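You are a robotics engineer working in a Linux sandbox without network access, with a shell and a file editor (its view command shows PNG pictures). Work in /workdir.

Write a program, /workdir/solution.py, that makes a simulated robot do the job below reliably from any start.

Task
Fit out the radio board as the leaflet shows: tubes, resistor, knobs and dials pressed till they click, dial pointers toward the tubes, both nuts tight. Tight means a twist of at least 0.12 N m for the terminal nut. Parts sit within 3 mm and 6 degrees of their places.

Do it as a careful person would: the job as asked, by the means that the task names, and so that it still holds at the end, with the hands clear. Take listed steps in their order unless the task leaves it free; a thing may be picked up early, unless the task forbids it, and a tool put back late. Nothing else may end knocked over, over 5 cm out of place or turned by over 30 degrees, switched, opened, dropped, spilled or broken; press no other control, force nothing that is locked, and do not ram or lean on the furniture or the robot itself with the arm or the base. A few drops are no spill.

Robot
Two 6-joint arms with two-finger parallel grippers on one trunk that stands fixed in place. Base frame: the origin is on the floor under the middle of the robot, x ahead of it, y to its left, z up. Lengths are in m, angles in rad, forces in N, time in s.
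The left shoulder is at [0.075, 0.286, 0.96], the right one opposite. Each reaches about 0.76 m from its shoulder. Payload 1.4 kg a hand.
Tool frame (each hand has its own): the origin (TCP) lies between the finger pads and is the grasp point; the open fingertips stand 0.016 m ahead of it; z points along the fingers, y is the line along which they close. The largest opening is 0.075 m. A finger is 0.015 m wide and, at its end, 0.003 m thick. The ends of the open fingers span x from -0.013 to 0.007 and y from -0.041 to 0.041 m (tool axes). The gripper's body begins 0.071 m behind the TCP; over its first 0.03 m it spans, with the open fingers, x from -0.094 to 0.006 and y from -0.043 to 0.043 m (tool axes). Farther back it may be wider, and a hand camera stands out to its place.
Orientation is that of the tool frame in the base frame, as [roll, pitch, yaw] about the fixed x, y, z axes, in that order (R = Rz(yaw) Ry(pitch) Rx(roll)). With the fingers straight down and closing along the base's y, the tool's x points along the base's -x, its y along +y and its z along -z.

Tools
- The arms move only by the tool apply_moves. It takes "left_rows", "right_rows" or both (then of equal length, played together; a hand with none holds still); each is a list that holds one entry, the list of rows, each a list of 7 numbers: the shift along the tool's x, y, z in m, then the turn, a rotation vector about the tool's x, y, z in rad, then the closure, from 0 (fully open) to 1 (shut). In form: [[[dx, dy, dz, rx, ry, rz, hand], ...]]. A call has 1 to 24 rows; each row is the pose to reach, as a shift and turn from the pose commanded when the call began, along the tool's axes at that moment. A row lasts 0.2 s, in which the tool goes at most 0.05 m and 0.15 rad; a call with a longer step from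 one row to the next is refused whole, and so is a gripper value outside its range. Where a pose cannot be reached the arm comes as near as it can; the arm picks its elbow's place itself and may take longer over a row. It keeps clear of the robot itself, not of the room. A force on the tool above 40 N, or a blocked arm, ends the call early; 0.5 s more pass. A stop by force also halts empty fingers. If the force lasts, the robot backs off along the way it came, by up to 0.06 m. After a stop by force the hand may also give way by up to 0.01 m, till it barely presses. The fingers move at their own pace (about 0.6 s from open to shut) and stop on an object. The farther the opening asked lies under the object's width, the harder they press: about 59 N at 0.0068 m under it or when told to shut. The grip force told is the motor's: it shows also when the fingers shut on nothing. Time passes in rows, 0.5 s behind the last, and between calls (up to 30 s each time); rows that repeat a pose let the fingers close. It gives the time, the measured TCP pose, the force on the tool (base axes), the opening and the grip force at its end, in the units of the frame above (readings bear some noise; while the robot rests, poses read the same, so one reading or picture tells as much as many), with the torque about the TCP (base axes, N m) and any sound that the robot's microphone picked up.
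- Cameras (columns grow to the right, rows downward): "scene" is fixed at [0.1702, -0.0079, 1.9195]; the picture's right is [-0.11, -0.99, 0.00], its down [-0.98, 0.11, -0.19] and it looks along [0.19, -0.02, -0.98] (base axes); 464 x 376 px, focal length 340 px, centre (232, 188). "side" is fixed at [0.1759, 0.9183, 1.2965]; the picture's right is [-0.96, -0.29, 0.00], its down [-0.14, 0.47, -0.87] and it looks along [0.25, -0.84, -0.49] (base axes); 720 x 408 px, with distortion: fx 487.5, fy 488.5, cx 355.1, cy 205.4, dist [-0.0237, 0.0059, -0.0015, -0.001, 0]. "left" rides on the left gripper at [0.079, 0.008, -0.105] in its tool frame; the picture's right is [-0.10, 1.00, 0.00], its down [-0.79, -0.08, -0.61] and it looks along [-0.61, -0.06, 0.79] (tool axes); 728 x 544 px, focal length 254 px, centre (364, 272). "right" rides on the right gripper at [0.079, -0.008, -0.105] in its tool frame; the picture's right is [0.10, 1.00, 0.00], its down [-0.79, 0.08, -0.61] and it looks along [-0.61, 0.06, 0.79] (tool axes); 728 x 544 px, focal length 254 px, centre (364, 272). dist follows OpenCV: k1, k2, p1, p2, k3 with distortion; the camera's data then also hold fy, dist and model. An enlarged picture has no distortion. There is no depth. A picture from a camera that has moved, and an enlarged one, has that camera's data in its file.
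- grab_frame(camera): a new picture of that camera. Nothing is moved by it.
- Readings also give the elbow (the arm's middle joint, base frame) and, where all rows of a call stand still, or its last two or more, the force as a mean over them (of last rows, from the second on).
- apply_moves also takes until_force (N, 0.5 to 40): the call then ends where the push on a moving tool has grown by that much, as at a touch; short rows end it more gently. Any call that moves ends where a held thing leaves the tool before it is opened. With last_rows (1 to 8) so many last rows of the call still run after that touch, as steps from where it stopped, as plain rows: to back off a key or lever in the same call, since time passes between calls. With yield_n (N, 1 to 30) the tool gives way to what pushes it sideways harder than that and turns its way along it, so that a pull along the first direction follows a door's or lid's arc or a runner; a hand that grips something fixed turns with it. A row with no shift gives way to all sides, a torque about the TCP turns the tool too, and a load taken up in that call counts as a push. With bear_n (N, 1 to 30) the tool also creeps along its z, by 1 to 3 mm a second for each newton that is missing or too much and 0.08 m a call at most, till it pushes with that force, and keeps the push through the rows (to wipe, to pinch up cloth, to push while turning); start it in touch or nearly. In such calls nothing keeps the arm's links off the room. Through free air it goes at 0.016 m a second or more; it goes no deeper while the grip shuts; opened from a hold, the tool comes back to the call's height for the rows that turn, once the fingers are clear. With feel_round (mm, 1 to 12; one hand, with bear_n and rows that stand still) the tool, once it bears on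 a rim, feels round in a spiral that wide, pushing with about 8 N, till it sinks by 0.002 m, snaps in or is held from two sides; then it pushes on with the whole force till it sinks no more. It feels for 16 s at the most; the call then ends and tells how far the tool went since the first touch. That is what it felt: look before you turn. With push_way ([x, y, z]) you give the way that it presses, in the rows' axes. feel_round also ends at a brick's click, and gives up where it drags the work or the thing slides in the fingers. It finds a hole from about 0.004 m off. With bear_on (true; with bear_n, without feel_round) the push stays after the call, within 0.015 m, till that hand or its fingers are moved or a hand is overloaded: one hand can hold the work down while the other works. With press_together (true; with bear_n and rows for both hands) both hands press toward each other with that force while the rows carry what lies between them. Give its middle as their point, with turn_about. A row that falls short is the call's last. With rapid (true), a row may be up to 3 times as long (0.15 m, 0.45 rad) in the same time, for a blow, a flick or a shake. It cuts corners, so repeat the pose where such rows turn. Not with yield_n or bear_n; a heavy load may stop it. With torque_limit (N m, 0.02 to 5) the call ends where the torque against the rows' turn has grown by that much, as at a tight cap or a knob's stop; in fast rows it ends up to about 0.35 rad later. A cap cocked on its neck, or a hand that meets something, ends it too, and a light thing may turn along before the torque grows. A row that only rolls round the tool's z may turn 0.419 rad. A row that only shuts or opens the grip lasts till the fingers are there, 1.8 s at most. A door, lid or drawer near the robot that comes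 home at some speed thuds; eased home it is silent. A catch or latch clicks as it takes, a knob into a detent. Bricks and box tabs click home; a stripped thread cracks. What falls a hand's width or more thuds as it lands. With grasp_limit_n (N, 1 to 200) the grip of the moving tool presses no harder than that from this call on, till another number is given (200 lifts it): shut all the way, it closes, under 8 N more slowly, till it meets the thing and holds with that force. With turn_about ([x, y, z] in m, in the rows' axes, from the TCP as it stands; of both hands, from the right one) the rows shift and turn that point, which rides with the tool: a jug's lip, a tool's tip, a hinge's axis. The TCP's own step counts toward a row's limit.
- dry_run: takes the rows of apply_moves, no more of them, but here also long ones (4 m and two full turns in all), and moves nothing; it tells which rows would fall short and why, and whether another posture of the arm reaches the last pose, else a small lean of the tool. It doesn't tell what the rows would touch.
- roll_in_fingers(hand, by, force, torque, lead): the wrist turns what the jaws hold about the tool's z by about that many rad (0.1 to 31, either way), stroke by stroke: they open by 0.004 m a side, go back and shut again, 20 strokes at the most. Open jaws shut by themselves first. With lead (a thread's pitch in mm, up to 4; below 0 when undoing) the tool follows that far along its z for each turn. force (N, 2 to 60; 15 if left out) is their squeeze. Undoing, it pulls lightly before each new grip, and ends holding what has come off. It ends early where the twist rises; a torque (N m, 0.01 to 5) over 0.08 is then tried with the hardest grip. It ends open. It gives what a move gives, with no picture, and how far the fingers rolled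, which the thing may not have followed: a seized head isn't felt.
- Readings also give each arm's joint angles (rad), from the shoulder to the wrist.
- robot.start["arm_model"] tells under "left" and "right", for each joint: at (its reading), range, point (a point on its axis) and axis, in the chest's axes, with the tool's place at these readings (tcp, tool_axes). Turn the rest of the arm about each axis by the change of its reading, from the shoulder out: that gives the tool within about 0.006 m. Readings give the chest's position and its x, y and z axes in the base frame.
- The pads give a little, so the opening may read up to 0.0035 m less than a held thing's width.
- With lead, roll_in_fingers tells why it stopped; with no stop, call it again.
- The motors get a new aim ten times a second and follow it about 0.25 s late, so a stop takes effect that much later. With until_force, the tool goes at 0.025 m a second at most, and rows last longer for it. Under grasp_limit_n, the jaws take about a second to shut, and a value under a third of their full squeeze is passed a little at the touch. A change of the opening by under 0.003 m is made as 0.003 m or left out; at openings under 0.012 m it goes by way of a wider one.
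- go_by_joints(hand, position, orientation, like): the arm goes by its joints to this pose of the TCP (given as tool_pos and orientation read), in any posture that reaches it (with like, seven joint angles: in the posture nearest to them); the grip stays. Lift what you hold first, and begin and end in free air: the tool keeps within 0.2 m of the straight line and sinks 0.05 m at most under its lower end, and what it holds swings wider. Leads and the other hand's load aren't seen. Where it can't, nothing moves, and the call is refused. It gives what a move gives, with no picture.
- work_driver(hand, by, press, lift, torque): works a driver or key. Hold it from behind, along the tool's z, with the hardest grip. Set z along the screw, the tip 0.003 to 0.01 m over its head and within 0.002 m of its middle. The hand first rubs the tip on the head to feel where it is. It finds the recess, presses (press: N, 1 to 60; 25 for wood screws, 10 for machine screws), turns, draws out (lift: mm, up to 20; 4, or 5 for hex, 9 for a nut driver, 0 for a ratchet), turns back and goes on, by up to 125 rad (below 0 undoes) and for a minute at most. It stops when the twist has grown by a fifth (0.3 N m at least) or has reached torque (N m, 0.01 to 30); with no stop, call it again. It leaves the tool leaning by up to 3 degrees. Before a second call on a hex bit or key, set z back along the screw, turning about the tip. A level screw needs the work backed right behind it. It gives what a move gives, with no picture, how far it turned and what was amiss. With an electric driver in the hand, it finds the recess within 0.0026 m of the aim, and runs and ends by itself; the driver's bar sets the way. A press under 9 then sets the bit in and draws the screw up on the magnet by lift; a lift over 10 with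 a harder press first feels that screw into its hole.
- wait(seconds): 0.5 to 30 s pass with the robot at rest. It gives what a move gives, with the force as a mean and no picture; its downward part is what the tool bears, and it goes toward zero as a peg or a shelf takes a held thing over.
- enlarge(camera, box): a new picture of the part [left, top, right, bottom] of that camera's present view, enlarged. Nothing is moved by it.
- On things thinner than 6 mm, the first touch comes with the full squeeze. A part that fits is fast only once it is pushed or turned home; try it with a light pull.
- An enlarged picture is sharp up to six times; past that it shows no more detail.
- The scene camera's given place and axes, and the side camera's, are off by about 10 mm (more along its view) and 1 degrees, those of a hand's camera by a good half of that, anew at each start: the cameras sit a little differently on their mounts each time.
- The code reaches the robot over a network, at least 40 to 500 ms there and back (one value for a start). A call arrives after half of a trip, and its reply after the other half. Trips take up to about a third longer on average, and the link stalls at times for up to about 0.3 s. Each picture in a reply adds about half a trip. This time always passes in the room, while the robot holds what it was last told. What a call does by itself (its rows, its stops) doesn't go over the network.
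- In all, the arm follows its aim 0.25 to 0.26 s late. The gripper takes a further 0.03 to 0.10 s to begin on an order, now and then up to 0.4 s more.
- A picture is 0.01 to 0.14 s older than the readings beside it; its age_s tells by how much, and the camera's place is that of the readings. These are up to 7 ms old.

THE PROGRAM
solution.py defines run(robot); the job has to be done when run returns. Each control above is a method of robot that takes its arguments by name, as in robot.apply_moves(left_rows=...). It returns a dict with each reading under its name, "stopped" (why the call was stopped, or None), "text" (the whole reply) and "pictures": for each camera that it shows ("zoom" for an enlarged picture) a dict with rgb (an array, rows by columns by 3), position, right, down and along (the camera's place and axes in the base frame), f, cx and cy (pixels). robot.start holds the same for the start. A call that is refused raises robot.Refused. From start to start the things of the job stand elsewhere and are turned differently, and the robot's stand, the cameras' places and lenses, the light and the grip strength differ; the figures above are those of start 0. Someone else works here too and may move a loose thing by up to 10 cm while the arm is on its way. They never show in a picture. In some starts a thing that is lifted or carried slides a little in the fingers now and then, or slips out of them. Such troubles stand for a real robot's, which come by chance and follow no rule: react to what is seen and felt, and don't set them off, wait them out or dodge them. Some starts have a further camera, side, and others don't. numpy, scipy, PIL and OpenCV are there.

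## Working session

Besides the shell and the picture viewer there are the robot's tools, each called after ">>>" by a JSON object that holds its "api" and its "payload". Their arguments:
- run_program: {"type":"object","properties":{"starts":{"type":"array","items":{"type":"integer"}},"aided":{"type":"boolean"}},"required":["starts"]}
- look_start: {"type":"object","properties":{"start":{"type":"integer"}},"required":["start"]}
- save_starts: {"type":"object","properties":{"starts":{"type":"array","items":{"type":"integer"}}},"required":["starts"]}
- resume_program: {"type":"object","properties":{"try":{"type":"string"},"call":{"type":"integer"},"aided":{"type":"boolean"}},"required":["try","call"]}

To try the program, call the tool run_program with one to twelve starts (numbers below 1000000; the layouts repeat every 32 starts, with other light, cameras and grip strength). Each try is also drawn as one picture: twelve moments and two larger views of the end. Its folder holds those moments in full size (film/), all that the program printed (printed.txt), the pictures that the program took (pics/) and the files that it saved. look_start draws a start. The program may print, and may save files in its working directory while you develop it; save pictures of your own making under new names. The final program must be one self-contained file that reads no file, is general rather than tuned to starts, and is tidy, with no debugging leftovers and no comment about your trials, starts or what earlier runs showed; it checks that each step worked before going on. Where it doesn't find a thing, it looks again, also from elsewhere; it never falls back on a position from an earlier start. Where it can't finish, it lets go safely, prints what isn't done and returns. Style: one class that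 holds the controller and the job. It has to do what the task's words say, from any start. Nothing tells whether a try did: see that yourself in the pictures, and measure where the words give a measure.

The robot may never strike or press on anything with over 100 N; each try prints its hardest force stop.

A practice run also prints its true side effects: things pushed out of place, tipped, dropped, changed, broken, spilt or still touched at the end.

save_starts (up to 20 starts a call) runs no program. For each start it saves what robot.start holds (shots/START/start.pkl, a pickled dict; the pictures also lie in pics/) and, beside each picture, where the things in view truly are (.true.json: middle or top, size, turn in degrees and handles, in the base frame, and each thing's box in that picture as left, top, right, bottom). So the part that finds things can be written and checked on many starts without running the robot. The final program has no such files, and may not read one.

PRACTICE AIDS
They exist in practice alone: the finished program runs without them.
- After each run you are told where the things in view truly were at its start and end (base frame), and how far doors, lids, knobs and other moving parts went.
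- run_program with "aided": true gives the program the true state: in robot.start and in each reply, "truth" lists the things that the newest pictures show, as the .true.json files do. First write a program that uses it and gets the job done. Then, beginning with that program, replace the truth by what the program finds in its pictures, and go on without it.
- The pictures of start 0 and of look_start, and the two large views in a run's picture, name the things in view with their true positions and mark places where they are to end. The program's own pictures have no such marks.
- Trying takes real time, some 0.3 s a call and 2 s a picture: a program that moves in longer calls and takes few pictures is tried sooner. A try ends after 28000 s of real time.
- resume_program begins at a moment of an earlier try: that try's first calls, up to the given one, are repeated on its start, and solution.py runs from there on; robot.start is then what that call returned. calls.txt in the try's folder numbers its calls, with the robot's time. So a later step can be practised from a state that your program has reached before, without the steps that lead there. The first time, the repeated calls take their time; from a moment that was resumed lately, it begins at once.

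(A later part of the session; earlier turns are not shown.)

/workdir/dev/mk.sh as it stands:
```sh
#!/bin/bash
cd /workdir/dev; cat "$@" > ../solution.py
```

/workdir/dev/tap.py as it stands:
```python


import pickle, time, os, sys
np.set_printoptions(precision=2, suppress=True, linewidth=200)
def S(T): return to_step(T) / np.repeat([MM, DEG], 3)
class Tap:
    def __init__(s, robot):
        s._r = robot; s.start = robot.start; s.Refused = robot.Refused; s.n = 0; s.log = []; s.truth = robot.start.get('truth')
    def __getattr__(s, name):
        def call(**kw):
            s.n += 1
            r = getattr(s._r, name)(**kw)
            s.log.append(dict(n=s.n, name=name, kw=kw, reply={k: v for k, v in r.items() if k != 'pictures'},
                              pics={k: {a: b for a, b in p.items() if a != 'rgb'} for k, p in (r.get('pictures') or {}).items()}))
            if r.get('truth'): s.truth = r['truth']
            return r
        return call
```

>>> {"api": "run_program", "payload": {"starts": [10,11,12,13,14,15,16,17,18,19]}}

```text
start 10: the program ran to its end; ended at 104 s after 64 calls; force stops 0; side effects: none; picture: runs/013_start10/film.png
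truly, at the start (base frame, m): radio board middle [0.481, -0.045, 0.762], turned -94.0 degrees; green coil middle [0.36, -0.526, 0.768], turned -155.0 degrees; red coil middle [0.409, -0.278, 0.768], turned 93.0 degrees; blue coil middle [0.534, -0.399, 0.768], turned -70.0 degrees; copper shield can middle [0.674, 0.019, 0.773], turned 21.0 degrees; copper shield can middle [0.357, 0.412, 0.773], turned -15.0 degrees; silvered amplifier tube middle [0.493, 0.471, 0.758], turned 30.0 degrees; silvered amplifier tube middle [0.409, 0.22, 0.758], turned -22.0 degrees; silvered amplifier tube middle [0.34, 0.22, 0.758], turned -89.0 degrees; amber detector tube middle [0.757, 0.378, 0.758], turned 138.0 degrees; silvered amplifier tube middle [0.714, 0.246, 0.758], turned -33.0 degrees; tuning dial middle [0.362, -0.429, 0.752], turned 153.0 degrees; tuning dial middle [0.445, -0.503, 0.752], turned -137.0 degrees; rheostat knob middle [0.63, -0.188, 0.75], turned 172.0 degrees; rheostat knob middle [0.323, -0.086, 0.75], turned 38.0 degrees; terminal nut middle [0.673, -0.293, 0.746], turned -96.0 degrees
truly, at the end (base frame, m): radio board middle [0.481, -0.045, 0.762], turned -94.0 degrees; green coil middle [0.36, -0.526, 0.768], turned -155.0 degrees; red coil middle [0.409, -0.278, 0.768], turned 93.0 degrees; blue coil middle [0.534, -0.399, 0.768], turned -70.0 degrees; copper shield can middle [0.674, 0.019, 0.773], turned 21.0 degrees; copper shield can middle [0.357, 0.412, 0.773], turned -15.0 degrees; silvered amplifier tube middle [0.493, 0.471, 0.758], turned 30.0 degrees; silvered amplifier tube middle [0.409, 0.22, 0.758], turned -22.0 degrees; silvered amplifier tube middle [0.34, 0.22, 0.758], turned -89.0 degrees; amber detector tube middle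 [0.757, 0.378, 0.758], turned 138.0 degrees; silvered amplifier tube middle [0.714, 0.246, 0.758], turned -33.0 degrees; tuning dial middle [0.362, -0.429, 0.752], turned 153.0 degrees; tuning dial middle [0.445, -0.503, 0.752], turned -137.0 degrees; rheostat knob middle [0.63, -0.188, 0.75], turned 172.0 degrees; rheostat knob middle [0.323, -0.086, 0.75], turned 38.0 degrees; terminal nut middle [0.673, -0.293, 0.746], turned -96.0 degrees
board [array([ 0.48, -0.04, -1.63])] [0.0, 17.2, 14.7, 3.1, 4.5, 2.0, 0.9, 0.0, 6.1, 3.9, 2.5, 2.0, 1.9, 1.7]

start 11: the program ran to its end; ended at 131 s after 66 calls; force stops 0; side effects: none; picture: runs/013_start11/film.png
truly, at the start (base frame, m): radio board middle [0.376, -0.024, 0.762], turned 91.0 degrees; green coil middle [0.437, -0.522, 0.768], turned 148.0 degrees; red coil middle [0.525, -0.256, 0.755], turned 2.0 degrees; blue coil middle [0.607, -0.49, 0.768], turned 59.0 degrees; copper shield can middle [0.418, 0.464, 0.773], turned 145.0 degrees; copper shield can middle [0.342, 0.242, 0.773], turned 53.0 degrees; silvered amplifier tube middle [0.539, 0.055, 0.758], turned -140.0 degrees; silvered amplifier tube middle [0.371, 0.392, 0.758], turned -62.0 degrees; silvered amplifier tube middle [0.234, 0.404, 0.758], turned 177.0 degrees; amber detector tube middle [0.664, 0.31, 0.758], turned 145.0 degrees; silvered amplifier tube middle [0.553, 0.188, 0.758], turned 24.0 degrees; tuning dial middle [0.548, -0.162, 0.752], turned 135.0 degrees; tuning dial middle [0.706, -0.365, 0.752], turned 17.0 degrees; rheostat knob middle [0.394, -0.275, 0.75], turned -153.0 degrees; rheostat knob middle [0.385, -0.422, 0.75], turned 177.0 degrees; terminal nut middle [0.428, -0.37, 0.746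], turned 162.0 degrees
truly, at the end (base frame, m): radio board middle [0.376, -0.024, 0.762], turned 91.0 degrees; green coil middle [0.437, -0.522, 0.768], turned 148.0 degrees; red coil middle [0.525, -0.256, 0.755], turned 2.0 degrees; blue coil middle [0.607, -0.49, 0.768], turned 59.0 degrees; copper shield can middle [0.418, 0.464, 0.773], turned 145.0 degrees; copper shield can middle [0.342, 0.242, 0.773], turned 53.0 degrees; silvered amplifier tube middle [0.539, 0.055, 0.758], turned -140.0 degrees; silvered amplifier tube middle [0.371, 0.392, 0.758], turned -62.0 degrees; silvered amplifier tube middle [0.234, 0.404, 0.758], turned 177.0 degrees; amber detector tube middle [0.664, 0.31, 0.758], turned 145.0 degrees; silvered amplifier tube middle [0.553, 0.188, 0.758], turned 24.0 degrees; tuning dial middle [0.548, -0.162, 0.752], turned 135.0 degrees; tuning dial middle [0.706, -0.365, 0.752], turned 17.0 degrees; rheostat knob middle [0.394, -0.275, 0.75], turned -153.0 degrees; rheostat knob middle [0.385, -0.422, 0.75], turned 177.0 degrees; terminal nut middle [0.428, -0.37, 0.746], turned 162.0 degrees
board [array([ 0.36, -0.03,  1.57])] [0.0, 2.7, 7.8, 3.4, 0.9, 0.6, 1.6, 0.0, 11.7, 6.7, 3.5, 2.1, 1.2, 0.6]

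start 12: the program ran to its end; ended at 102 s after 65 calls; force stops 0; side effects: none; picture: runs/013_start12/film.png
truly, at the start (base frame, m): radio board middle [0.485, -0.05, 0.762], turned -90.0 degrees; green coil middle [0.571, -0.527, 0.768], turned -68.0 degrees; red coil middle [0.677, -0.319, 0.768], turned -81.0 degrees; blue coil middle [0.334, -0.459, 0.768], turned -34.0 degrees; copper shield can middle [0.376, 0.194, 0.773], turned -93.0 degrees; copper shield can middle [0.415, 0.403, 0.773], turned -41.0 degrees; silvered amplifier tube middle [0.684, 0.247, 0.758], turned -142.0 degrees; silvered amplifier tube middle [0.353, 0.275, 0.758], turned -78.0 degrees; silvered amplifier tube middle [0.658, 0.02, 0.758], turned 67.0 degrees; amber detector tube middle [0.764, 0.398, 0.758], turned 30.0 degrees; silvered amplifier tube middle [0.678, 0.13, 0.758], turned -156.0 degrees; tuning dial middle [0.654, -0.208, 0.752], turned -53.0 degrees; tuning dial middle [0.448, -0.299, 0.752], turned 103.0 degrees; rheostat knob middle [0.797, -0.338, 0.75], turned -116.0 degrees; rheostat knob middle [0.337, -0.134, 0.75], turned 117.0 degrees; terminal nut middle [0.536, -0.411, 0.746], turned -147.0 degrees
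truly, at the end (base frame, m): radio board middle [0.485, -0.05, 0.762], turned -90.0 degrees; green coil middle [0.571, -0.527, 0.768], turned -68.0 degrees; red coil middle [0.677, -0.319, 0.768], turned -81.0 degrees; blue coil middle [0.334, -0.459, 0.768], turned -34.0 degrees; copper shield can middle [0.376, 0.194, 0.773], turned -93.0 degrees; copper shield can middle [0.415, 0.403, 0.773], turned -41.0 degrees; silvered amplifier tube middle [0.684, 0.247, 0.758], turned -142.0 degrees; silvered amplifier tube middle [0.353, 0.275, 0.758], turned -78.0 degrees; silvered amplifier tube middle [0.658, 0.02, 0.758], turned 67.0 degrees; amber detector tube middle [0.764, 0.398, 0.758], turned 30.0 degrees; silvered amplifier tube middle [0.678, 0.13, 0.758], turned -156.0 degrees; tuning dial middle [0.654, -0.208, 0.752], turned -53.0 degrees; tuning dial middle [0.448, -0.299, 0.752], turned 103.0 degrees; rheostat knob middle [0.797, -0.338, 0.75], turned -116.0 degrees; rheostat knob middle [0.337, -0.134, 0.75], turned 117.0 degrees; terminal nut middle [0.536, -0.411, 0.746], turned -147.0 degrees
board [array([ 0.48, -0.06, -1.58])] [0.0, 6.5, 13.5, 2.7, 0.7, 0.6, 0.6, 0.0, 3.6, 3.3, 3.1, 1.1, 2.0, 2.3]

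start 13: the program ran to its end; ended at 122 s after 67 calls; force stops 0; side effects: none; picture: runs/013_start13/film.png
truly, at the start (base frame, m): radio board middle [0.534, 0.033, 0.762], turned -89.0 degrees; green coil middle [0.487, -0.344, 0.768], turned -67.0 degrees; red coil middle [0.601, -0.411, 0.768], turned -176.0 degrees; blue coil middle [0.521, -0.2, 0.768], turned -21.0 degrees; copper shield can middle [0.393, 0.322, 0.773], turned 1.0 degrees; copper shield can middle [0.473, 0.398, 0.773], turned 70.0 degrees; silvered amplifier tube middle [0.607, 0.547, 0.758], turned -90.0 degrees; silvered amplifier tube middle [0.477, 0.518, 0.758], turned 12.0 degrees; silvered amplifier tube middle [0.699, 0.15, 0.758], turned 75.0 degrees; amber detector tube middle [0.493, 0.27, 0.758], turned 105.0 degrees; silvered amplifier tube middle [0.781, 0.39, 0.758], turned 55.0 degrees; tuning dial middle [0.366, 0.011, 0.752], turned 135.0 degrees; tuning dial middle [0.391, -0.353, 0.752], turned 58.0 degrees; rheostat knob middle [0.527, -0.289, 0.75], turned 105.0 degrees; rheostat knob middle [0.476, -0.399, 0.75], turned 104.0 degrees; terminal nut middle [0.426, -0.454, 0.746], turned -42.0 degrees
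truly, at the end (base frame, m): radio board middle [0.534, 0.033, 0.762], turned -89.0 degrees; green coil middle [0.487, -0.344, 0.768], turned -67.0 degrees; red coil middle [0.601, -0.411, 0.768], turned -176.0 degrees; blue coil middle [0.521, -0.2, 0.768], turned -21.0 degrees; copper shield can middle [0.393, 0.322, 0.773], turned 1.0 degrees; copper shield can middle [0.473, 0.398, 0.773], turned 70.0 degrees; silvered amplifier tube middle [0.607, 0.547, 0.758], turned -90.0 degrees; silvered amplifier tube middle [0.477, 0.518, 0.758], turned 12.0 degrees; silvered amplifier tube middle [0.699, 0.15, 0.758], turned 75.0 degrees; amber detector tube middle [0.493, 0.27, 0.758], turned 105.0 degrees; silvered amplifier tube middle [0.781, 0.39, 0.758], turned 55.0 degrees; tuning dial middle [0.366, 0.011, 0.752], turned 135.0 degrees; tuning dial middle [0.391, -0.353, 0.752], turned 58.0 degrees; rheostat knob middle [0.527, -0.289, 0.75], turned 105.0 degrees; rheostat knob middle [0.476, -0.399, 0.75], turned 104.0 degrees; terminal nut middle [0.426, -0.454, 0.746], turned -42.0 degrees
board [array([ 0.54,  0.03, -1.54])] [0.0, 4.1, 7.3, 1.9, 3.2, 0.8, 1.3, 0.0, 7.5, 3.9, 3.3, 0.6, 0.6, 0.6]

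start 14: the program ran to its end; ended at 119 s after 66 calls; force stops 0; side effects: none; picture: runs/013_start14/film.png
truly, at the start (base frame, m): radio board middle [0.528, 0.069, 0.762], turned -88.0 degrees; green coil middle [0.737, -0.276, 0.768], turned -32.0 degrees; red coil middle [0.415, -0.217, 0.768], turned 148.0 degrees; blue coil middle [0.35, -0.402, 0.768], turned 159.0 degrees; copper shield can middle [0.357, 0.252, 0.773], turned -169.0 degrees; copper shield can middle [0.793, 0.438, 0.773], turned 179.0 degrees; silvered amplifier tube middle [0.62, 0.581, 0.758], turned -161.0 degrees; silvered amplifier tube middle [0.404, 0.541, 0.758], turned 10.0 degrees; silvered amplifier tube middle [0.733, 0.323, 0.758], turned -168.0 degrees; amber detector tube middle [0.397, 0.368, 0.758], turned 16.0 degrees; silvered amplifier tube middle [0.31, 0.338, 0.758], turned -91.0 degrees; tuning dial middle [0.734, -0.366, 0.752], turned -99.0 degrees; tuning dial middle [0.337, -0.075, 0.752], turned 126.0 degrees; rheostat knob middle [0.309, 0.045, 0.75], turned -105.0 degrees; rheostat knob middle [0.621, -0.418, 0.75], turned 75.0 degrees; terminal nut middle [0.48, -0.221, 0.746], turned 103.0 degrees
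truly, at the end (base frame, m): radio board middle [0.528, 0.069, 0.762], turned -88.0 degrees; green coil middle [0.737, -0.276, 0.768], turned -32.0 degrees; red coil middle [0.415, -0.217, 0.768], turned 148.0 degrees; blue coil middle [0.35, -0.402, 0.768], turned 159.0 degrees; copper shield can middle [0.357, 0.252, 0.773], turned -169.0 degrees; copper shield can middle [0.793, 0.438, 0.773], turned 179.0 degrees; silvered amplifier tube middle [0.62, 0.581, 0.758], turned -161.0 degrees; silvered amplifier tube middle [0.404, 0.541, 0.758], turned 10.0 degrees; silvered amplifier tube middle [0.733, 0.323, 0.758], turned -168.0 degrees; amber detector tube middle [0.397, 0.368, 0.758], turned 16.0 degrees; silvered amplifier tube middle [0.31, 0.338, 0.758], turned -91.0 degrees; tuning dial middle [0.734, -0.366, 0.752], turned -99.0 degrees; tuning dial middle [0.337, -0.075, 0.752], turned 126.0 degrees; rheostat knob middle [0.309, 0.045, 0.75], turned -105.0 degrees; rheostat knob middle [0.621, -0.418, 0.75], turned 75.0 degrees; terminal nut middle [0.48, -0.221, 0.746], turned 103.0 degrees
board [array([ 0.53,  0.07, -1.54])] [0.0, 7.9, 12.8, 2.3, 1.2, 1.3, 1.4, 0.0, 3.4, 5.3, 1.4, 2.2, 0.9, 1.1]

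start 15: the program crashed; ended at 1 s after 2 calls; force stops 0; side effects: none; picture: runs/013_start15/film.png
truly, at the start (base frame, m): radio board middle [0.385, -0.15, 0.762], turned -90.0 degrees; green coil middle [0.624, -0.572, 0.768], turned 64.0 degrees; red coil middle [0.577, -0.238, 0.768], turned 159.0 degrees; blue coil middle [0.601, -0.432, 0.768], turned -132.0 degrees; copper shield can middle [0.355, 0.125, 0.773], turned -98.0 degrees; copper shield can middle [0.239, 0.027, 0.773], turned 124.0 degrees; silvered amplifier tube middle [0.283, 0.22, 0.758], turned -179.0 degrees; silvered amplifier tube middle [0.527, 0.342, 0.758], turned -158.0 degrees; silvered amplifier tube middle [0.602, 0.109, 0.758], turned -63.0 degrees; amber detector tube middle [0.528, -0.084, 0.758], turned -172.0 degrees; silvered amplifier tube middle [0.669, 0.198, 0.758], turned -22.0 degrees; tuning dial middle [0.354, -0.442, 0.752], turned 103.0 degrees; tuning dial middle [0.557, -0.312, 0.752], turned -112.0 degrees; rheostat knob middle [0.432, -0.597, 0.75], turned 165.0 degrees; rheostat knob middle [0.263, -0.38, 0.75], turned -16.0 degrees; terminal nut middle [0.338, -0.532, 0.746], turned -117.0 degrees
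truly, at the end (base frame, m): radio board middle [0.385, -0.15, 0.762], turned -90.0 degrees; green coil middle [0.624, -0.572, 0.768], turned 64.0 degrees; red coil middle [0.577, -0.238, 0.768], turned 159.0 degrees; blue coil middle [0.601, -0.432, 0.768], turned -132.0 degrees; copper shield can middle [0.355, 0.125, 0.773], turned -98.0 degrees; copper shield can middle [0.239, 0.027, 0.773], turned 124.0 degrees; silvered amplifier tube middle [0.283, 0.22, 0.758], turned -179.0 degrees; silvered amplifier tube middle [0.527, 0.342, 0.758], turned -158.0 degrees; silvered amplifier tube middle [0.602, 0.109, 0.758], turned -63.0 degrees; amber detector tube middle [0.528, -0.084, 0.758], turned -172.0 degrees; silvered amplifier tube middle [0.669, 0.198, 0.758], turned -22.0 degrees; tuning dial middle [0.354, -0.442, 0.752], turned 103.0 degrees; tuning dial middle [0.557, -0.312, 0.752], turned -112.0 degrees; rheostat knob middle [0.432, -0.597, 0.75], turned 165.0 degrees; rheostat knob middle [0.263, -0.38, 0.75], turned -16.0 degrees; terminal nut middle [0.338, -0.532, 0.746], turned -117.0 degrees
Traceback (most recent call last):
  File "solution.py", line 598, in run
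    for h in SIDE: park(h)
                   ~~~~^^^
  File "solution.py", line 593, in park
    def park(h): go(h, shift(.21, .3 * SIDE[h], 1.0) @ pointing(0, 0))
                 ~~^^^^^^^^^^^^^^^^^^^^^^^^^^^^^^^^^^^^^^^^^^^^^^^^^^^
  File "solution.py", line 592, in go
    b.play(h, [a], width=0.0); return True
    ~~~~~~^^^^^^^^^^^^^^^^^^^
  File "solution.py", line 486, in play
    self.reply = self.robot.apply_moves(**{hand + "_rows": [np.c_[steps, closure].tolist()]}, **options)
                 ~~~~~~~~~~~~~~~~~~~~~~^^^^^^^^^^^^^^^^^^^^^^^^^^^^^^^^^^^^^^^^^^^^^^^^^^^^^^^^^^^^^^^^^
  File "solution.py", line 579, in call
    r = getattr(s._r, name)(**kw)
Refused: row 1 steps farther than a row can; nothing moved

start 16: the program ran to its end; ended at 136 s after 67 calls; force stops 0; side effects: none; picture: runs/013_start16/film.png
truly, at the start (base frame, m): radio board middle [0.311, 0.008, 0.762], turned -92.0 degrees; green coil middle [0.438, -0.429, 0.768], turned 159.0 degrees; red coil middle [0.511, -0.018, 0.768], turned 98.0 degrees; blue coil middle [0.35, -0.23, 0.768], turned -153.0 degrees; copper shield can middle [0.584, 0.454, 0.773], turned 16.0 degrees; copper shield can middle [0.333, 0.341, 0.773], turned 22.0 degrees; silvered amplifier tube middle [0.522, 0.094, 0.758], turned -120.0 degrees; silvered amplifier tube middle [0.534, 0.199, 0.758], turned 77.0 degrees; silvered amplifier tube middle [0.329, 0.5, 0.758], turned 155.0 degrees; amber detector tube middle [0.612, 0.271, 0.758], turned -33.0 degrees; silvered amplifier tube middle [0.242, 0.286, 0.758], turned -176.0 degrees; tuning dial middle [0.311, -0.322, 0.752], turned -94.0 degrees; tuning dial middle [0.418, -0.329, 0.752], turned -149.0 degrees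; rheostat knob middle [0.372, -0.496, 0.75], turned 151.0 degrees; rheostat knob middle [0.454, -0.15, 0.75], turned -70.0 degrees; terminal nut middle [0.274, -0.433, 0.746], turned -121.0 degrees
truly, at the end (base frame, m): radio board middle [0.311, 0.008, 0.762], turned -92.0 degrees; green coil middle [0.438, -0.429, 0.768], turned 159.0 degrees; red coil middle [0.511, -0.018, 0.768], turned 98.0 degrees; blue coil middle [0.35, -0.23, 0.768], turned -153.0 degrees; copper shield can middle [0.584, 0.454, 0.773], turned 16.0 degrees; copper shield can middle [0.333, 0.341, 0.773], turned 22.0 degrees; silvered amplifier tube middle [0.522, 0.094, 0.758], turned -120.0 degrees; silvered amplifier tube middle [0.534, 0.199, 0.758], turned 77.0 degrees; silvered amplifier tube middle [0.329, 0.5, 0.758], turned 155.0 degrees; amber detector tube middle [0.612, 0.271, 0.758], turned -33.0 degrees; silvered amplifier tube middle [0.242, 0.286, 0.758], turned -176.0 degrees; tuning dial middle [0.311, -0.322, 0.752], turned -94.0 degrees; tuning dial middle [0.418, -0.329, 0.752], turned -149.0 degrees; rheostat knob middle [0.372, -0.496, 0.75], turned 151.0 degrees; rheostat knob middle [0.454, -0.15, 0.75], turned -70.0 degrees; terminal nut middle [0.274, -0.433, 0.746], turned -121.0 degrees
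board [array([ 0.31,  0.01, -1.6 ])] [0.0, 7.8, 5.9, 0.5, 1.3, 1.6, 0.6, 0.0, 1.4, 5.2, 2.7, 0.8, 1.0, 0.8]

start 17: the program crashed; ended at 28 s after 15 calls; force stops 0; side effects: none; picture: runs/013_start17/film.png
truly, at the start (base frame, m): radio board middle [0.385, 0.05, 0.762], turned -90.0 degrees; green coil middle [0.333, -0.388, 0.768], turned -134.0 degrees; red coil middle [0.393, -0.379, 0.768], turned -38.0 degrees; blue coil middle [0.569, -0.098, 0.768], turned 78.0 degrees; copper shield can middle [0.343, 0.401, 0.773], turned 74.0 degrees; copper shield can middle [0.225, 0.178, 0.773], turned -45.0 degrees; silvered amplifier tube middle [0.423, 0.588, 0.758], turned -90.0 degrees; silvered amplifier tube middle [0.637, 0.347, 0.758], turned -61.0 degrees; silvered amplifier tube middle [0.572, 0.091, 0.758], turned -50.0 degrees; amber detector tube middle [0.25, 0.36, 0.758], turned 36.0 degrees; silvered amplifier tube middle [0.563, 0.213, 0.758], turned -90.0 degrees; tuning dial middle [0.546, -0.023, 0.752], turned 88.0 degrees; tuning dial middle [0.249, -0.43, 0.752], turned -25.0 degrees; rheostat knob middle [0.218, -0.076, 0.75], turned 4.0 degrees; rheostat knob middle [0.359, -0.196, 0.75], turned 73.0 degrees; terminal nut middle [0.427, -0.299, 0.746], turned -64.0 degrees
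truly, at the end (base frame, m): radio board middle [0.385, 0.05, 0.762], turned -90.0 degrees; green coil middle [0.333, -0.388, 0.768], turned -134.0 degrees; red coil middle [0.393, -0.379, 0.768], turned -38.0 degrees; blue coil middle [0.569, -0.098, 0.768], turned 78.0 degrees; copper shield can middle [0.343, 0.401, 0.773], turned 74.0 degrees; copper shield can middle [0.225, 0.178, 0.773], turned -45.0 degrees; silvered amplifier tube middle [0.423, 0.588, 0.758], turned -90.0 degrees; silvered amplifier tube middle [0.637, 0.347, 0.758], turned -61.0 degrees; silvered amplifier tube middle [0.572, 0.091, 0.758], turned -50.0 degrees; amber detector tube middle [0.25, 0.36, 0.758], turned 36.0 degrees; silvered amplifier tube middle [0.563, 0.213, 0.758], turned -90.0 degrees; tuning dial middle [0.546, -0.023, 0.752], turned 88.0 degrees; tuning dial middle [0.249, -0.43, 0.752], turned -25.0 degrees; rheostat knob middle [0.218, -0.076, 0.75], turned 4.0 degrees; rheostat knob middle [0.359, -0.196, 0.75], turned 73.0 degrees; terminal nut middle [0.427, -0.299, 0.746], turned -64.0 degrees
Traceback (most recent call last):
  File "solution.py", line 619, in run
    b.play(h, [a]); v = look(h, 'cal', points=carry(b.board, np.array(grid((-.17, .17), (-.09, .09), (0,))).T))
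    ~~~~~~^^^^^^^^
  File "solution.py", line 486, in play
    self.reply = self.robot.apply_moves(**{hand + "_rows": [np.c_[steps, closure].tolist()]}, **options)
                 ~~~~~~~~~~~~~~~~~~~~~~^^^^^^^^^^^^^^^^^^^^^^^^^^^^^^^^^^^^^^^^^^^^^^^^^^^^^^^^^^^^^^^^^
  File "solution.py", line 579, in call
    r = getattr(s._r, name)(**kw)
Refused: row 19 steps farther than a row can; nothing moved

start 18: the program crashed; ended at 7 s after 6 calls; force stops 0; side effects: none; picture: runs/013_start18/film.png
truly, at the start (base frame, m): radio board middle [0.435, 0.0, 0.762], turned -90.0 degrees; green coil middle [0.395, -0.317, 0.768], turned -112.0 degrees; red coil middle [0.465, -0.302, 0.768], turned -9.0 degrees; blue coil middle [0.635, -0.161, 0.768], turned 110.0 degrees; copper shield can middle [0.293, -0.019, 0.773], turned 7.0 degrees; copper shield can middle [0.294, 0.405, 0.773], turned 58.0 degrees; silvered amplifier tube middle [0.622, 0.172, 0.758], turned -6.0 degrees; silvered amplifier tube middle [0.688, 0.356, 0.758], turned 175.0 degrees; silvered amplifier tube middle [0.387, 0.264, 0.758], turned -129.0 degrees; amber detector tube middle [0.28, 0.168, 0.758], turned 31.0 degrees; silvered amplifier tube middle [0.508, 0.508, 0.758], turned -71.0 degrees; tuning dial middle [0.642, -0.374, 0.752], turned -5.0 degrees; tuning dial middle [0.29, -0.397, 0.752], turned 165.0 degrees; rheostat knob middle [0.289, -0.139, 0.75], turned -145.0 degrees; rheostat knob middle [0.454, -0.243, 0.75], turned -38.0 degrees; terminal nut middle [0.469, -0.427, 0.746], turned 93.0 degrees
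truly, at the end (base frame, m): radio board middle [0.435, 0.0, 0.762], turned -90.0 degrees; green coil middle [0.395, -0.317, 0.768], turned -112.0 degrees; red coil middle [0.465, -0.302, 0.768], turned -9.0 degrees; blue coil middle [0.635, -0.161, 0.768], turned 110.0 degrees; copper shield can middle [0.293, -0.019, 0.773], turned 7.0 degrees; copper shield can middle [0.294, 0.405, 0.773], turned 58.0 degrees; silvered amplifier tube middle [0.622, 0.172, 0.758], turned -6.0 degrees; silvered amplifier tube middle [0.688, 0.356, 0.758], turned 175.0 degrees; silvered amplifier tube middle [0.387, 0.264, 0.758], turned -129.0 degrees; amber detector tube middle [0.28, 0.168, 0.758], turned 31.0 degrees; silvered amplifier tube middle [0.508, 0.508, 0.758], turned -71.0 degrees; tuning dial middle [0.642, -0.374, 0.752], turned -5.0 degrees; tuning dial middle [0.29, -0.397, 0.752], turned 165.0 degrees; rheostat knob middle [0.289, -0.139, 0.75], turned -145.0 degrees; rheostat knob middle [0.454, -0.243, 0.75], turned -38.0 degrees; terminal nut middle [0.469, -0.427, 0.746], turned 93.0 degrees
Traceback (most recent call last):
  File "solution.py", line 604, in run
    out(h, 'first', S(f.pose), f.share, f.count)
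                      ^^^^^^
AttributeError: 'NoneType' object has no attribute 'pose'

start 19: the program ran to its end; ended at 121 s after 64 calls; force stops 0; side effects: none; picture: runs/013_start19/film.png
truly, at the start (base frame, m): radio board middle [0.479, -0.007, 0.762], turned -91.0 degrees; green coil middle [0.634, -0.17, 0.768], turned 52.0 degrees; red coil middle [0.374, -0.234, 0.768], turned 10.0 degrees; blue coil middle [0.634, 0.004, 0.768], turned 147.0 degrees; copper shield can middle [0.35, 0.445, 0.773], turned -125.0 degrees; copper shield can middle [0.337, 0.173, 0.773], turned -91.0 degrees; silvered amplifier tube middle [0.446, 0.493, 0.758], turned 112.0 degrees; silvered amplifier tube middle [0.357, 0.348, 0.758], turned -96.0 degrees; silvered amplifier tube middle [0.558, 0.482, 0.758], turned -163.0 degrees; amber detector tube middle [0.69, 0.313, 0.758], turned 152.0 degrees; silvered amplifier tube middle [0.443, 0.318, 0.757], turned 149.0 degrees; tuning dial middle [0.369, -0.378, 0.752], turned 44.0 degrees; tuning dial middle [0.417, -0.474, 0.752], turned -37.0 degrees; rheostat knob middle [0.485, -0.467, 0.75], turned 150.0 degrees; rheostat knob middle [0.339, 0.029, 0.75], turned -8.0 degrees; terminal nut middle [0.775, -0.376, 0.746], turned -125.0 degrees
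truly, at the end (base frame, m): radio board middle [0.479, -0.007, 0.762], turned -91.0 degrees; green coil middle [0.634, -0.17, 0.768], turned 52.0 degrees; red coil middle [0.374, -0.234, 0.768], turned 10.0 degrees; blue coil middle [0.634, 0.004, 0.768], turned 147.0 degrees; copper shield can middle [0.35, 0.445, 0.773], turned -125.0 degrees; copper shield can middle [0.337, 0.173, 0.773], turned -91.0 degrees; silvered amplifier tube middle [0.446, 0.493, 0.758], turned 112.0 degrees; silvered amplifier tube middle [0.357, 0.348, 0.758], turned -96.0 degrees; silvered amplifier tube middle [0.558, 0.482, 0.758], turned -163.0 degrees; amber detector tube middle [0.69, 0.313, 0.758], turned 152.0 degrees; silvered amplifier tube middle [0.443, 0.318, 0.757], turned 149.0 degrees; tuning dial middle [0.369, -0.378, 0.752], turned 44.0 degrees; tuning dial middle [0.417, -0.474, 0.752], turned -37.0 degrees; rheostat knob middle [0.485, -0.467, 0.75], turned 150.0 degrees; rheostat knob middle [0.339, 0.029, 0.75], turned -8.0 degrees; terminal nut middle [0.775, -0.376, 0.746], turned -125.0 degrees
unreachable left [ 210.  300. 1000.    0.  180.    0.]
board [array([ 0.49, -0.02, -1.61])] [0.0, 9.8, 3.7, 2.4, 6.7, 2.2, 4.2, 0.0, 8.4, 13.8, 3.4, 2.9, 1.9, 1.4]
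```

```bash
cd /workdir; ls; ls src dev runs | head -100; wc -l src/*; cat mk.sh
```

```text
__pycache__
dev
mk.sh
mont.py
pics
runs
shots
solution.py
src
start0
tmp
truth.py
dev:
b1.py
b2.py
b3.py
b4.py
b5.py
b6.py
b7.py
c1.py
c2.py
e1.py
e2.py
e3.py
e4.py
e5.py
exp.py
kin.py
lib.py
mk.sh
tap.py
trk.py
x1.py

runs:
002_start0
004_start0
005_start0
006_start0
006_start6
006_start7
007_start0
008_start0
009_start0
010_start0
011_start0
012_start0
012_start1
012_start2
012_start3
012_start4
012_start5
012_start6
012_start7
012_start8
012_start9
013_start10
013_start11
013_start12
013_start13
013_start14
013_start15
013_start16
013_start17
013_start18
013_start19

src:
a_head.py
b_model.py
c_control.py
  146 src/a_head.py
  267 src/b_model.py
  154 src/c_control.py
  567 total
#!/bin/bash
cd /workdir; cat src/[a-y]_*.py dev/tap.py "dev/$1.py" > solution.py; python -m py_compile solution.py
```

```bash
cd /workdir; cat src/a_head.py
```

```text
"""Fit out the breadboard radio in the order of its leaflet.

Both arms calibrate themselves on the board's markings, find the loose parts
with the hand cameras and fit them one by one under visual control.
Poses are 4x4 matrices in the base frame and may come in batches.
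"""
from types import SimpleNamespace

import cv2
import numpy as np
from scipy.optimize import least_squares
from scipy.spatial.transform import Rotation

MM = 1e-3
DEG = np.pi / 180
X, Y, Z = 0, 1, 2


def turn(axis, angle):
    """Pose turned about one coordinate axis."""
    angle = np.asarray(angle, float)
    pose = np.tile(np.eye(4), angle.shape + (1, 1))
    i, j = (axis + 1) % 3, (axis + 2) % 3
    pose[..., i, i] = pose[..., j, j] = np.cos(angle)
    pose[..., j, i] = np.sin(angle)
    pose[..., i, j] = -np.sin(angle)
    return pose


def shift(x=0.0, y=0.0, z=0.0):
    """Pose moved along the coordinate axes."""
    offset = np.stack(np.broadcast_arrays(x, y, z), -1)
    pose = np.tile(np.eye(4), offset.shape[:-1] + (1, 1))
    pose[..., :3, 3] = offset
    return pose


def invert(pose):
    inverse = np.array(pose)
    inverse[..., :3, :3] = np.swapaxes(pose[..., :3, :3], -1, -2)
    inverse[..., :3, 3:] = -inverse[..., :3, :3] @ pose[..., :3, 3:]
    return inverse


def to_pose(step):
    """Pose from a shift followed by a rotation vector."""
    step = np.asarray(step, float)
    pose = shift(step[..., 0], step[..., 1], step[..., 2])
    pose[..., :3, :3] = Rotation.from_rotvec(step[..., 3:]).as_matrix()
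    return pose


def to_step(pose):
    return np.concatenate([pose[..., :3, 3], Rotation.from_matrix(pose[..., :3, :3]).as_rotvec()], -1)


def carry(pose, points):
    """Points of a frame, seen from the frame that the pose is given in."""
    return points @ np.swapaxes(pose[..., :3, :3], -1, -2) + pose[..., None, :3, 3]


def length(vectors):
    return np.linalg.norm(vectors, axis=-1)


def unit(vectors):
    return vectors / (length(vectors)[..., None] + 1e-12)


def grid(*axes):
    """All combinations of the given values, as one flat array for each axis."""
    return [values.ravel() for values in np.meshgrid(*axes, indexing="ij")]


def pointing(heading, lean, roll=0.0):
    """Tool orientation: fingers down, leaning toward a heading, camera behind them."""
    return turn(Z, heading) @ turn(Y, np.pi - np.asarray(lean)) @ turn(Z, roll)


# The robot. Each joint is given by its axis and its offset from the joint before.
SIDE = {"left": 1, "right": -1}
JOINTS = ((Z, shift()), (Y, shift(0.02)), (Y, shift(z=0.264)),
          (Y, shift(-0.06, 0, 0.245)), (X, shift(z=0.074)), (Z, shift()))
FLANGE = shift(0.044, 0, 0.1663)
LOWEST = np.array([-2.5, -1.5, 0.36, -1.51, -1.51, -2.03])
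HIGHEST = np.array([2.5, 2.0, 2.95, 1.51, 1.51, 2.03])
STIFFNESS = np.array([80.0, 80.0, 80.0, 10.0, 10.0, 10.0])
FRICTION_LAG = np.array([0.15, 0.4, 0.3, 0.25, 0.2, 0.2]) * DEG
MASSES = ((1, 1.47, (0, 0, 0.132)), (2, 0.98, (-0.03, 0, 0.122)), (3, 0.47, (0, 0, 0.037)),
          (4, 0.4, (0, 0, 0.03)), (5, 0.7, (0.009, 0, 0.086)))
MOUNT = {"left": to_pose([0.0794, 0.0077, -0.1045, -0.4964, -0.5473, 1.6020]),
         "right": to_pose([0.0791, -0.0077, -0.1040, -0.5332, -0.4845, 1.4156])}
OPENING = 0.075
# Spread of an arm's errors: joint offsets, sag, foot pose and camera mount.
ARM_SPREAD = np.r_[0.01, 0.02, 0.02, 0.05, 0.05, 0.05, 1e-6, 0.001, 0.002, 0.006, 0.015, 1e-6,
                   [0.004] * 3, 0.015, 0.02, 0.002, [0.005] * 3, [0.008] * 3]
# Corners (x, z, thickness) of a finger and (x, y, z) of the gripper's body.
FINGER = np.array([(6, 16, 3), (-7, 16, 3), (6, -10, 8), (6, -45, 21), (6, -62, 21),
                   (-67, -36, 12), (-100, -52, 21), (-100, -62, 21)]) * MM
BODY = np.array(grid((-96, 7), (-46, 46), (-60, -90))).T * MM


def chain(angles):
    """Frames of the six joints and of the tool, seen from the arm's foot."""
    frames = [np.eye(4)]
    for k, (axis, offset) in enumerate(JOINTS):
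        frames.append(frames[-1] @ offset @ turn(axis, angles[..., k]))
    return frames[1:] + [frames[-1] @ FLANGE]


def solve_chain(pose):
    """Joint angles, elbow up, for a tool pose seen from the arm's foot; NaN out of reach."""
    wrist = pose @ invert(FLANGE)
    swing = np.arctan2(wrist[..., 1, 3], wrist[..., 0, 3])
    wrist = turn(Z, -swing) @ wrist
    pitch = np.arctan2(wrist[..., 0, 2], wrist[..., 2, 2]) % (2 * np.pi)
    out = wrist[..., 0, 3] - 0.02 - 0.074 * np.sin(pitch)
    up = wrist[..., 2, 3] - 0.074 * np.cos(pitch)
    upper, fore = 0.264, np.hypot(0.06, 0.245)
    cosine = (out ** 2 + up ** 2 - upper ** 2 - fore ** 2) / (2 * upper * fore)
    bend = np.where(abs(cosine) < 1, np.arccos(np.clip(cosine, -1, 1)), np.nan)
    shoulder = np.arctan2(out, up) - np.arctan2(fore * np.sin(bend), upper + fore * cosine)
    elbow = bend + np.arctan2(0.06, 0.245)
    return np.stack([swing, shoulder, elbow, pitch - shoulder - elbow, -np.arcsin(np.clip(wrist[..., 1, 2], -1, 1)),
                     np.arctan2(wrist[..., 1, 0], wrist[..., 1, 1])], -1)


def joint_torques(frames, point, force, joints=6):
    """Torques that a force at a point puts on the first joints."""
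    torques = np.zeros(point.shape[:-1] + (6,))
    for k in range(joints):
        moment = np.cross(point - frames[k][..., :3, 3], force)
        torques[..., k] = (moment * frames[k][..., :3, JOINTS[k][0]]).sum(-1)
    return torques


def weight_torques(angles):
    frames = chain(angles)
    return sum(joint_torques(frames, (frames[k] @ np.r_[centre, 1])[..., :3], (0, 0, -9.81 * mass), k + 1)
               for k, mass, centre in MASSES)


def finger_corners(width):
    """Corners of both fingers in the tool frame."""
    x, z, thickness = np.vstack([FINGER, FINGER * (1, 1, 0)]).T
    return [np.c_[x, side * (width / 2 + thickness), z] for side in (-1, 1)]
```

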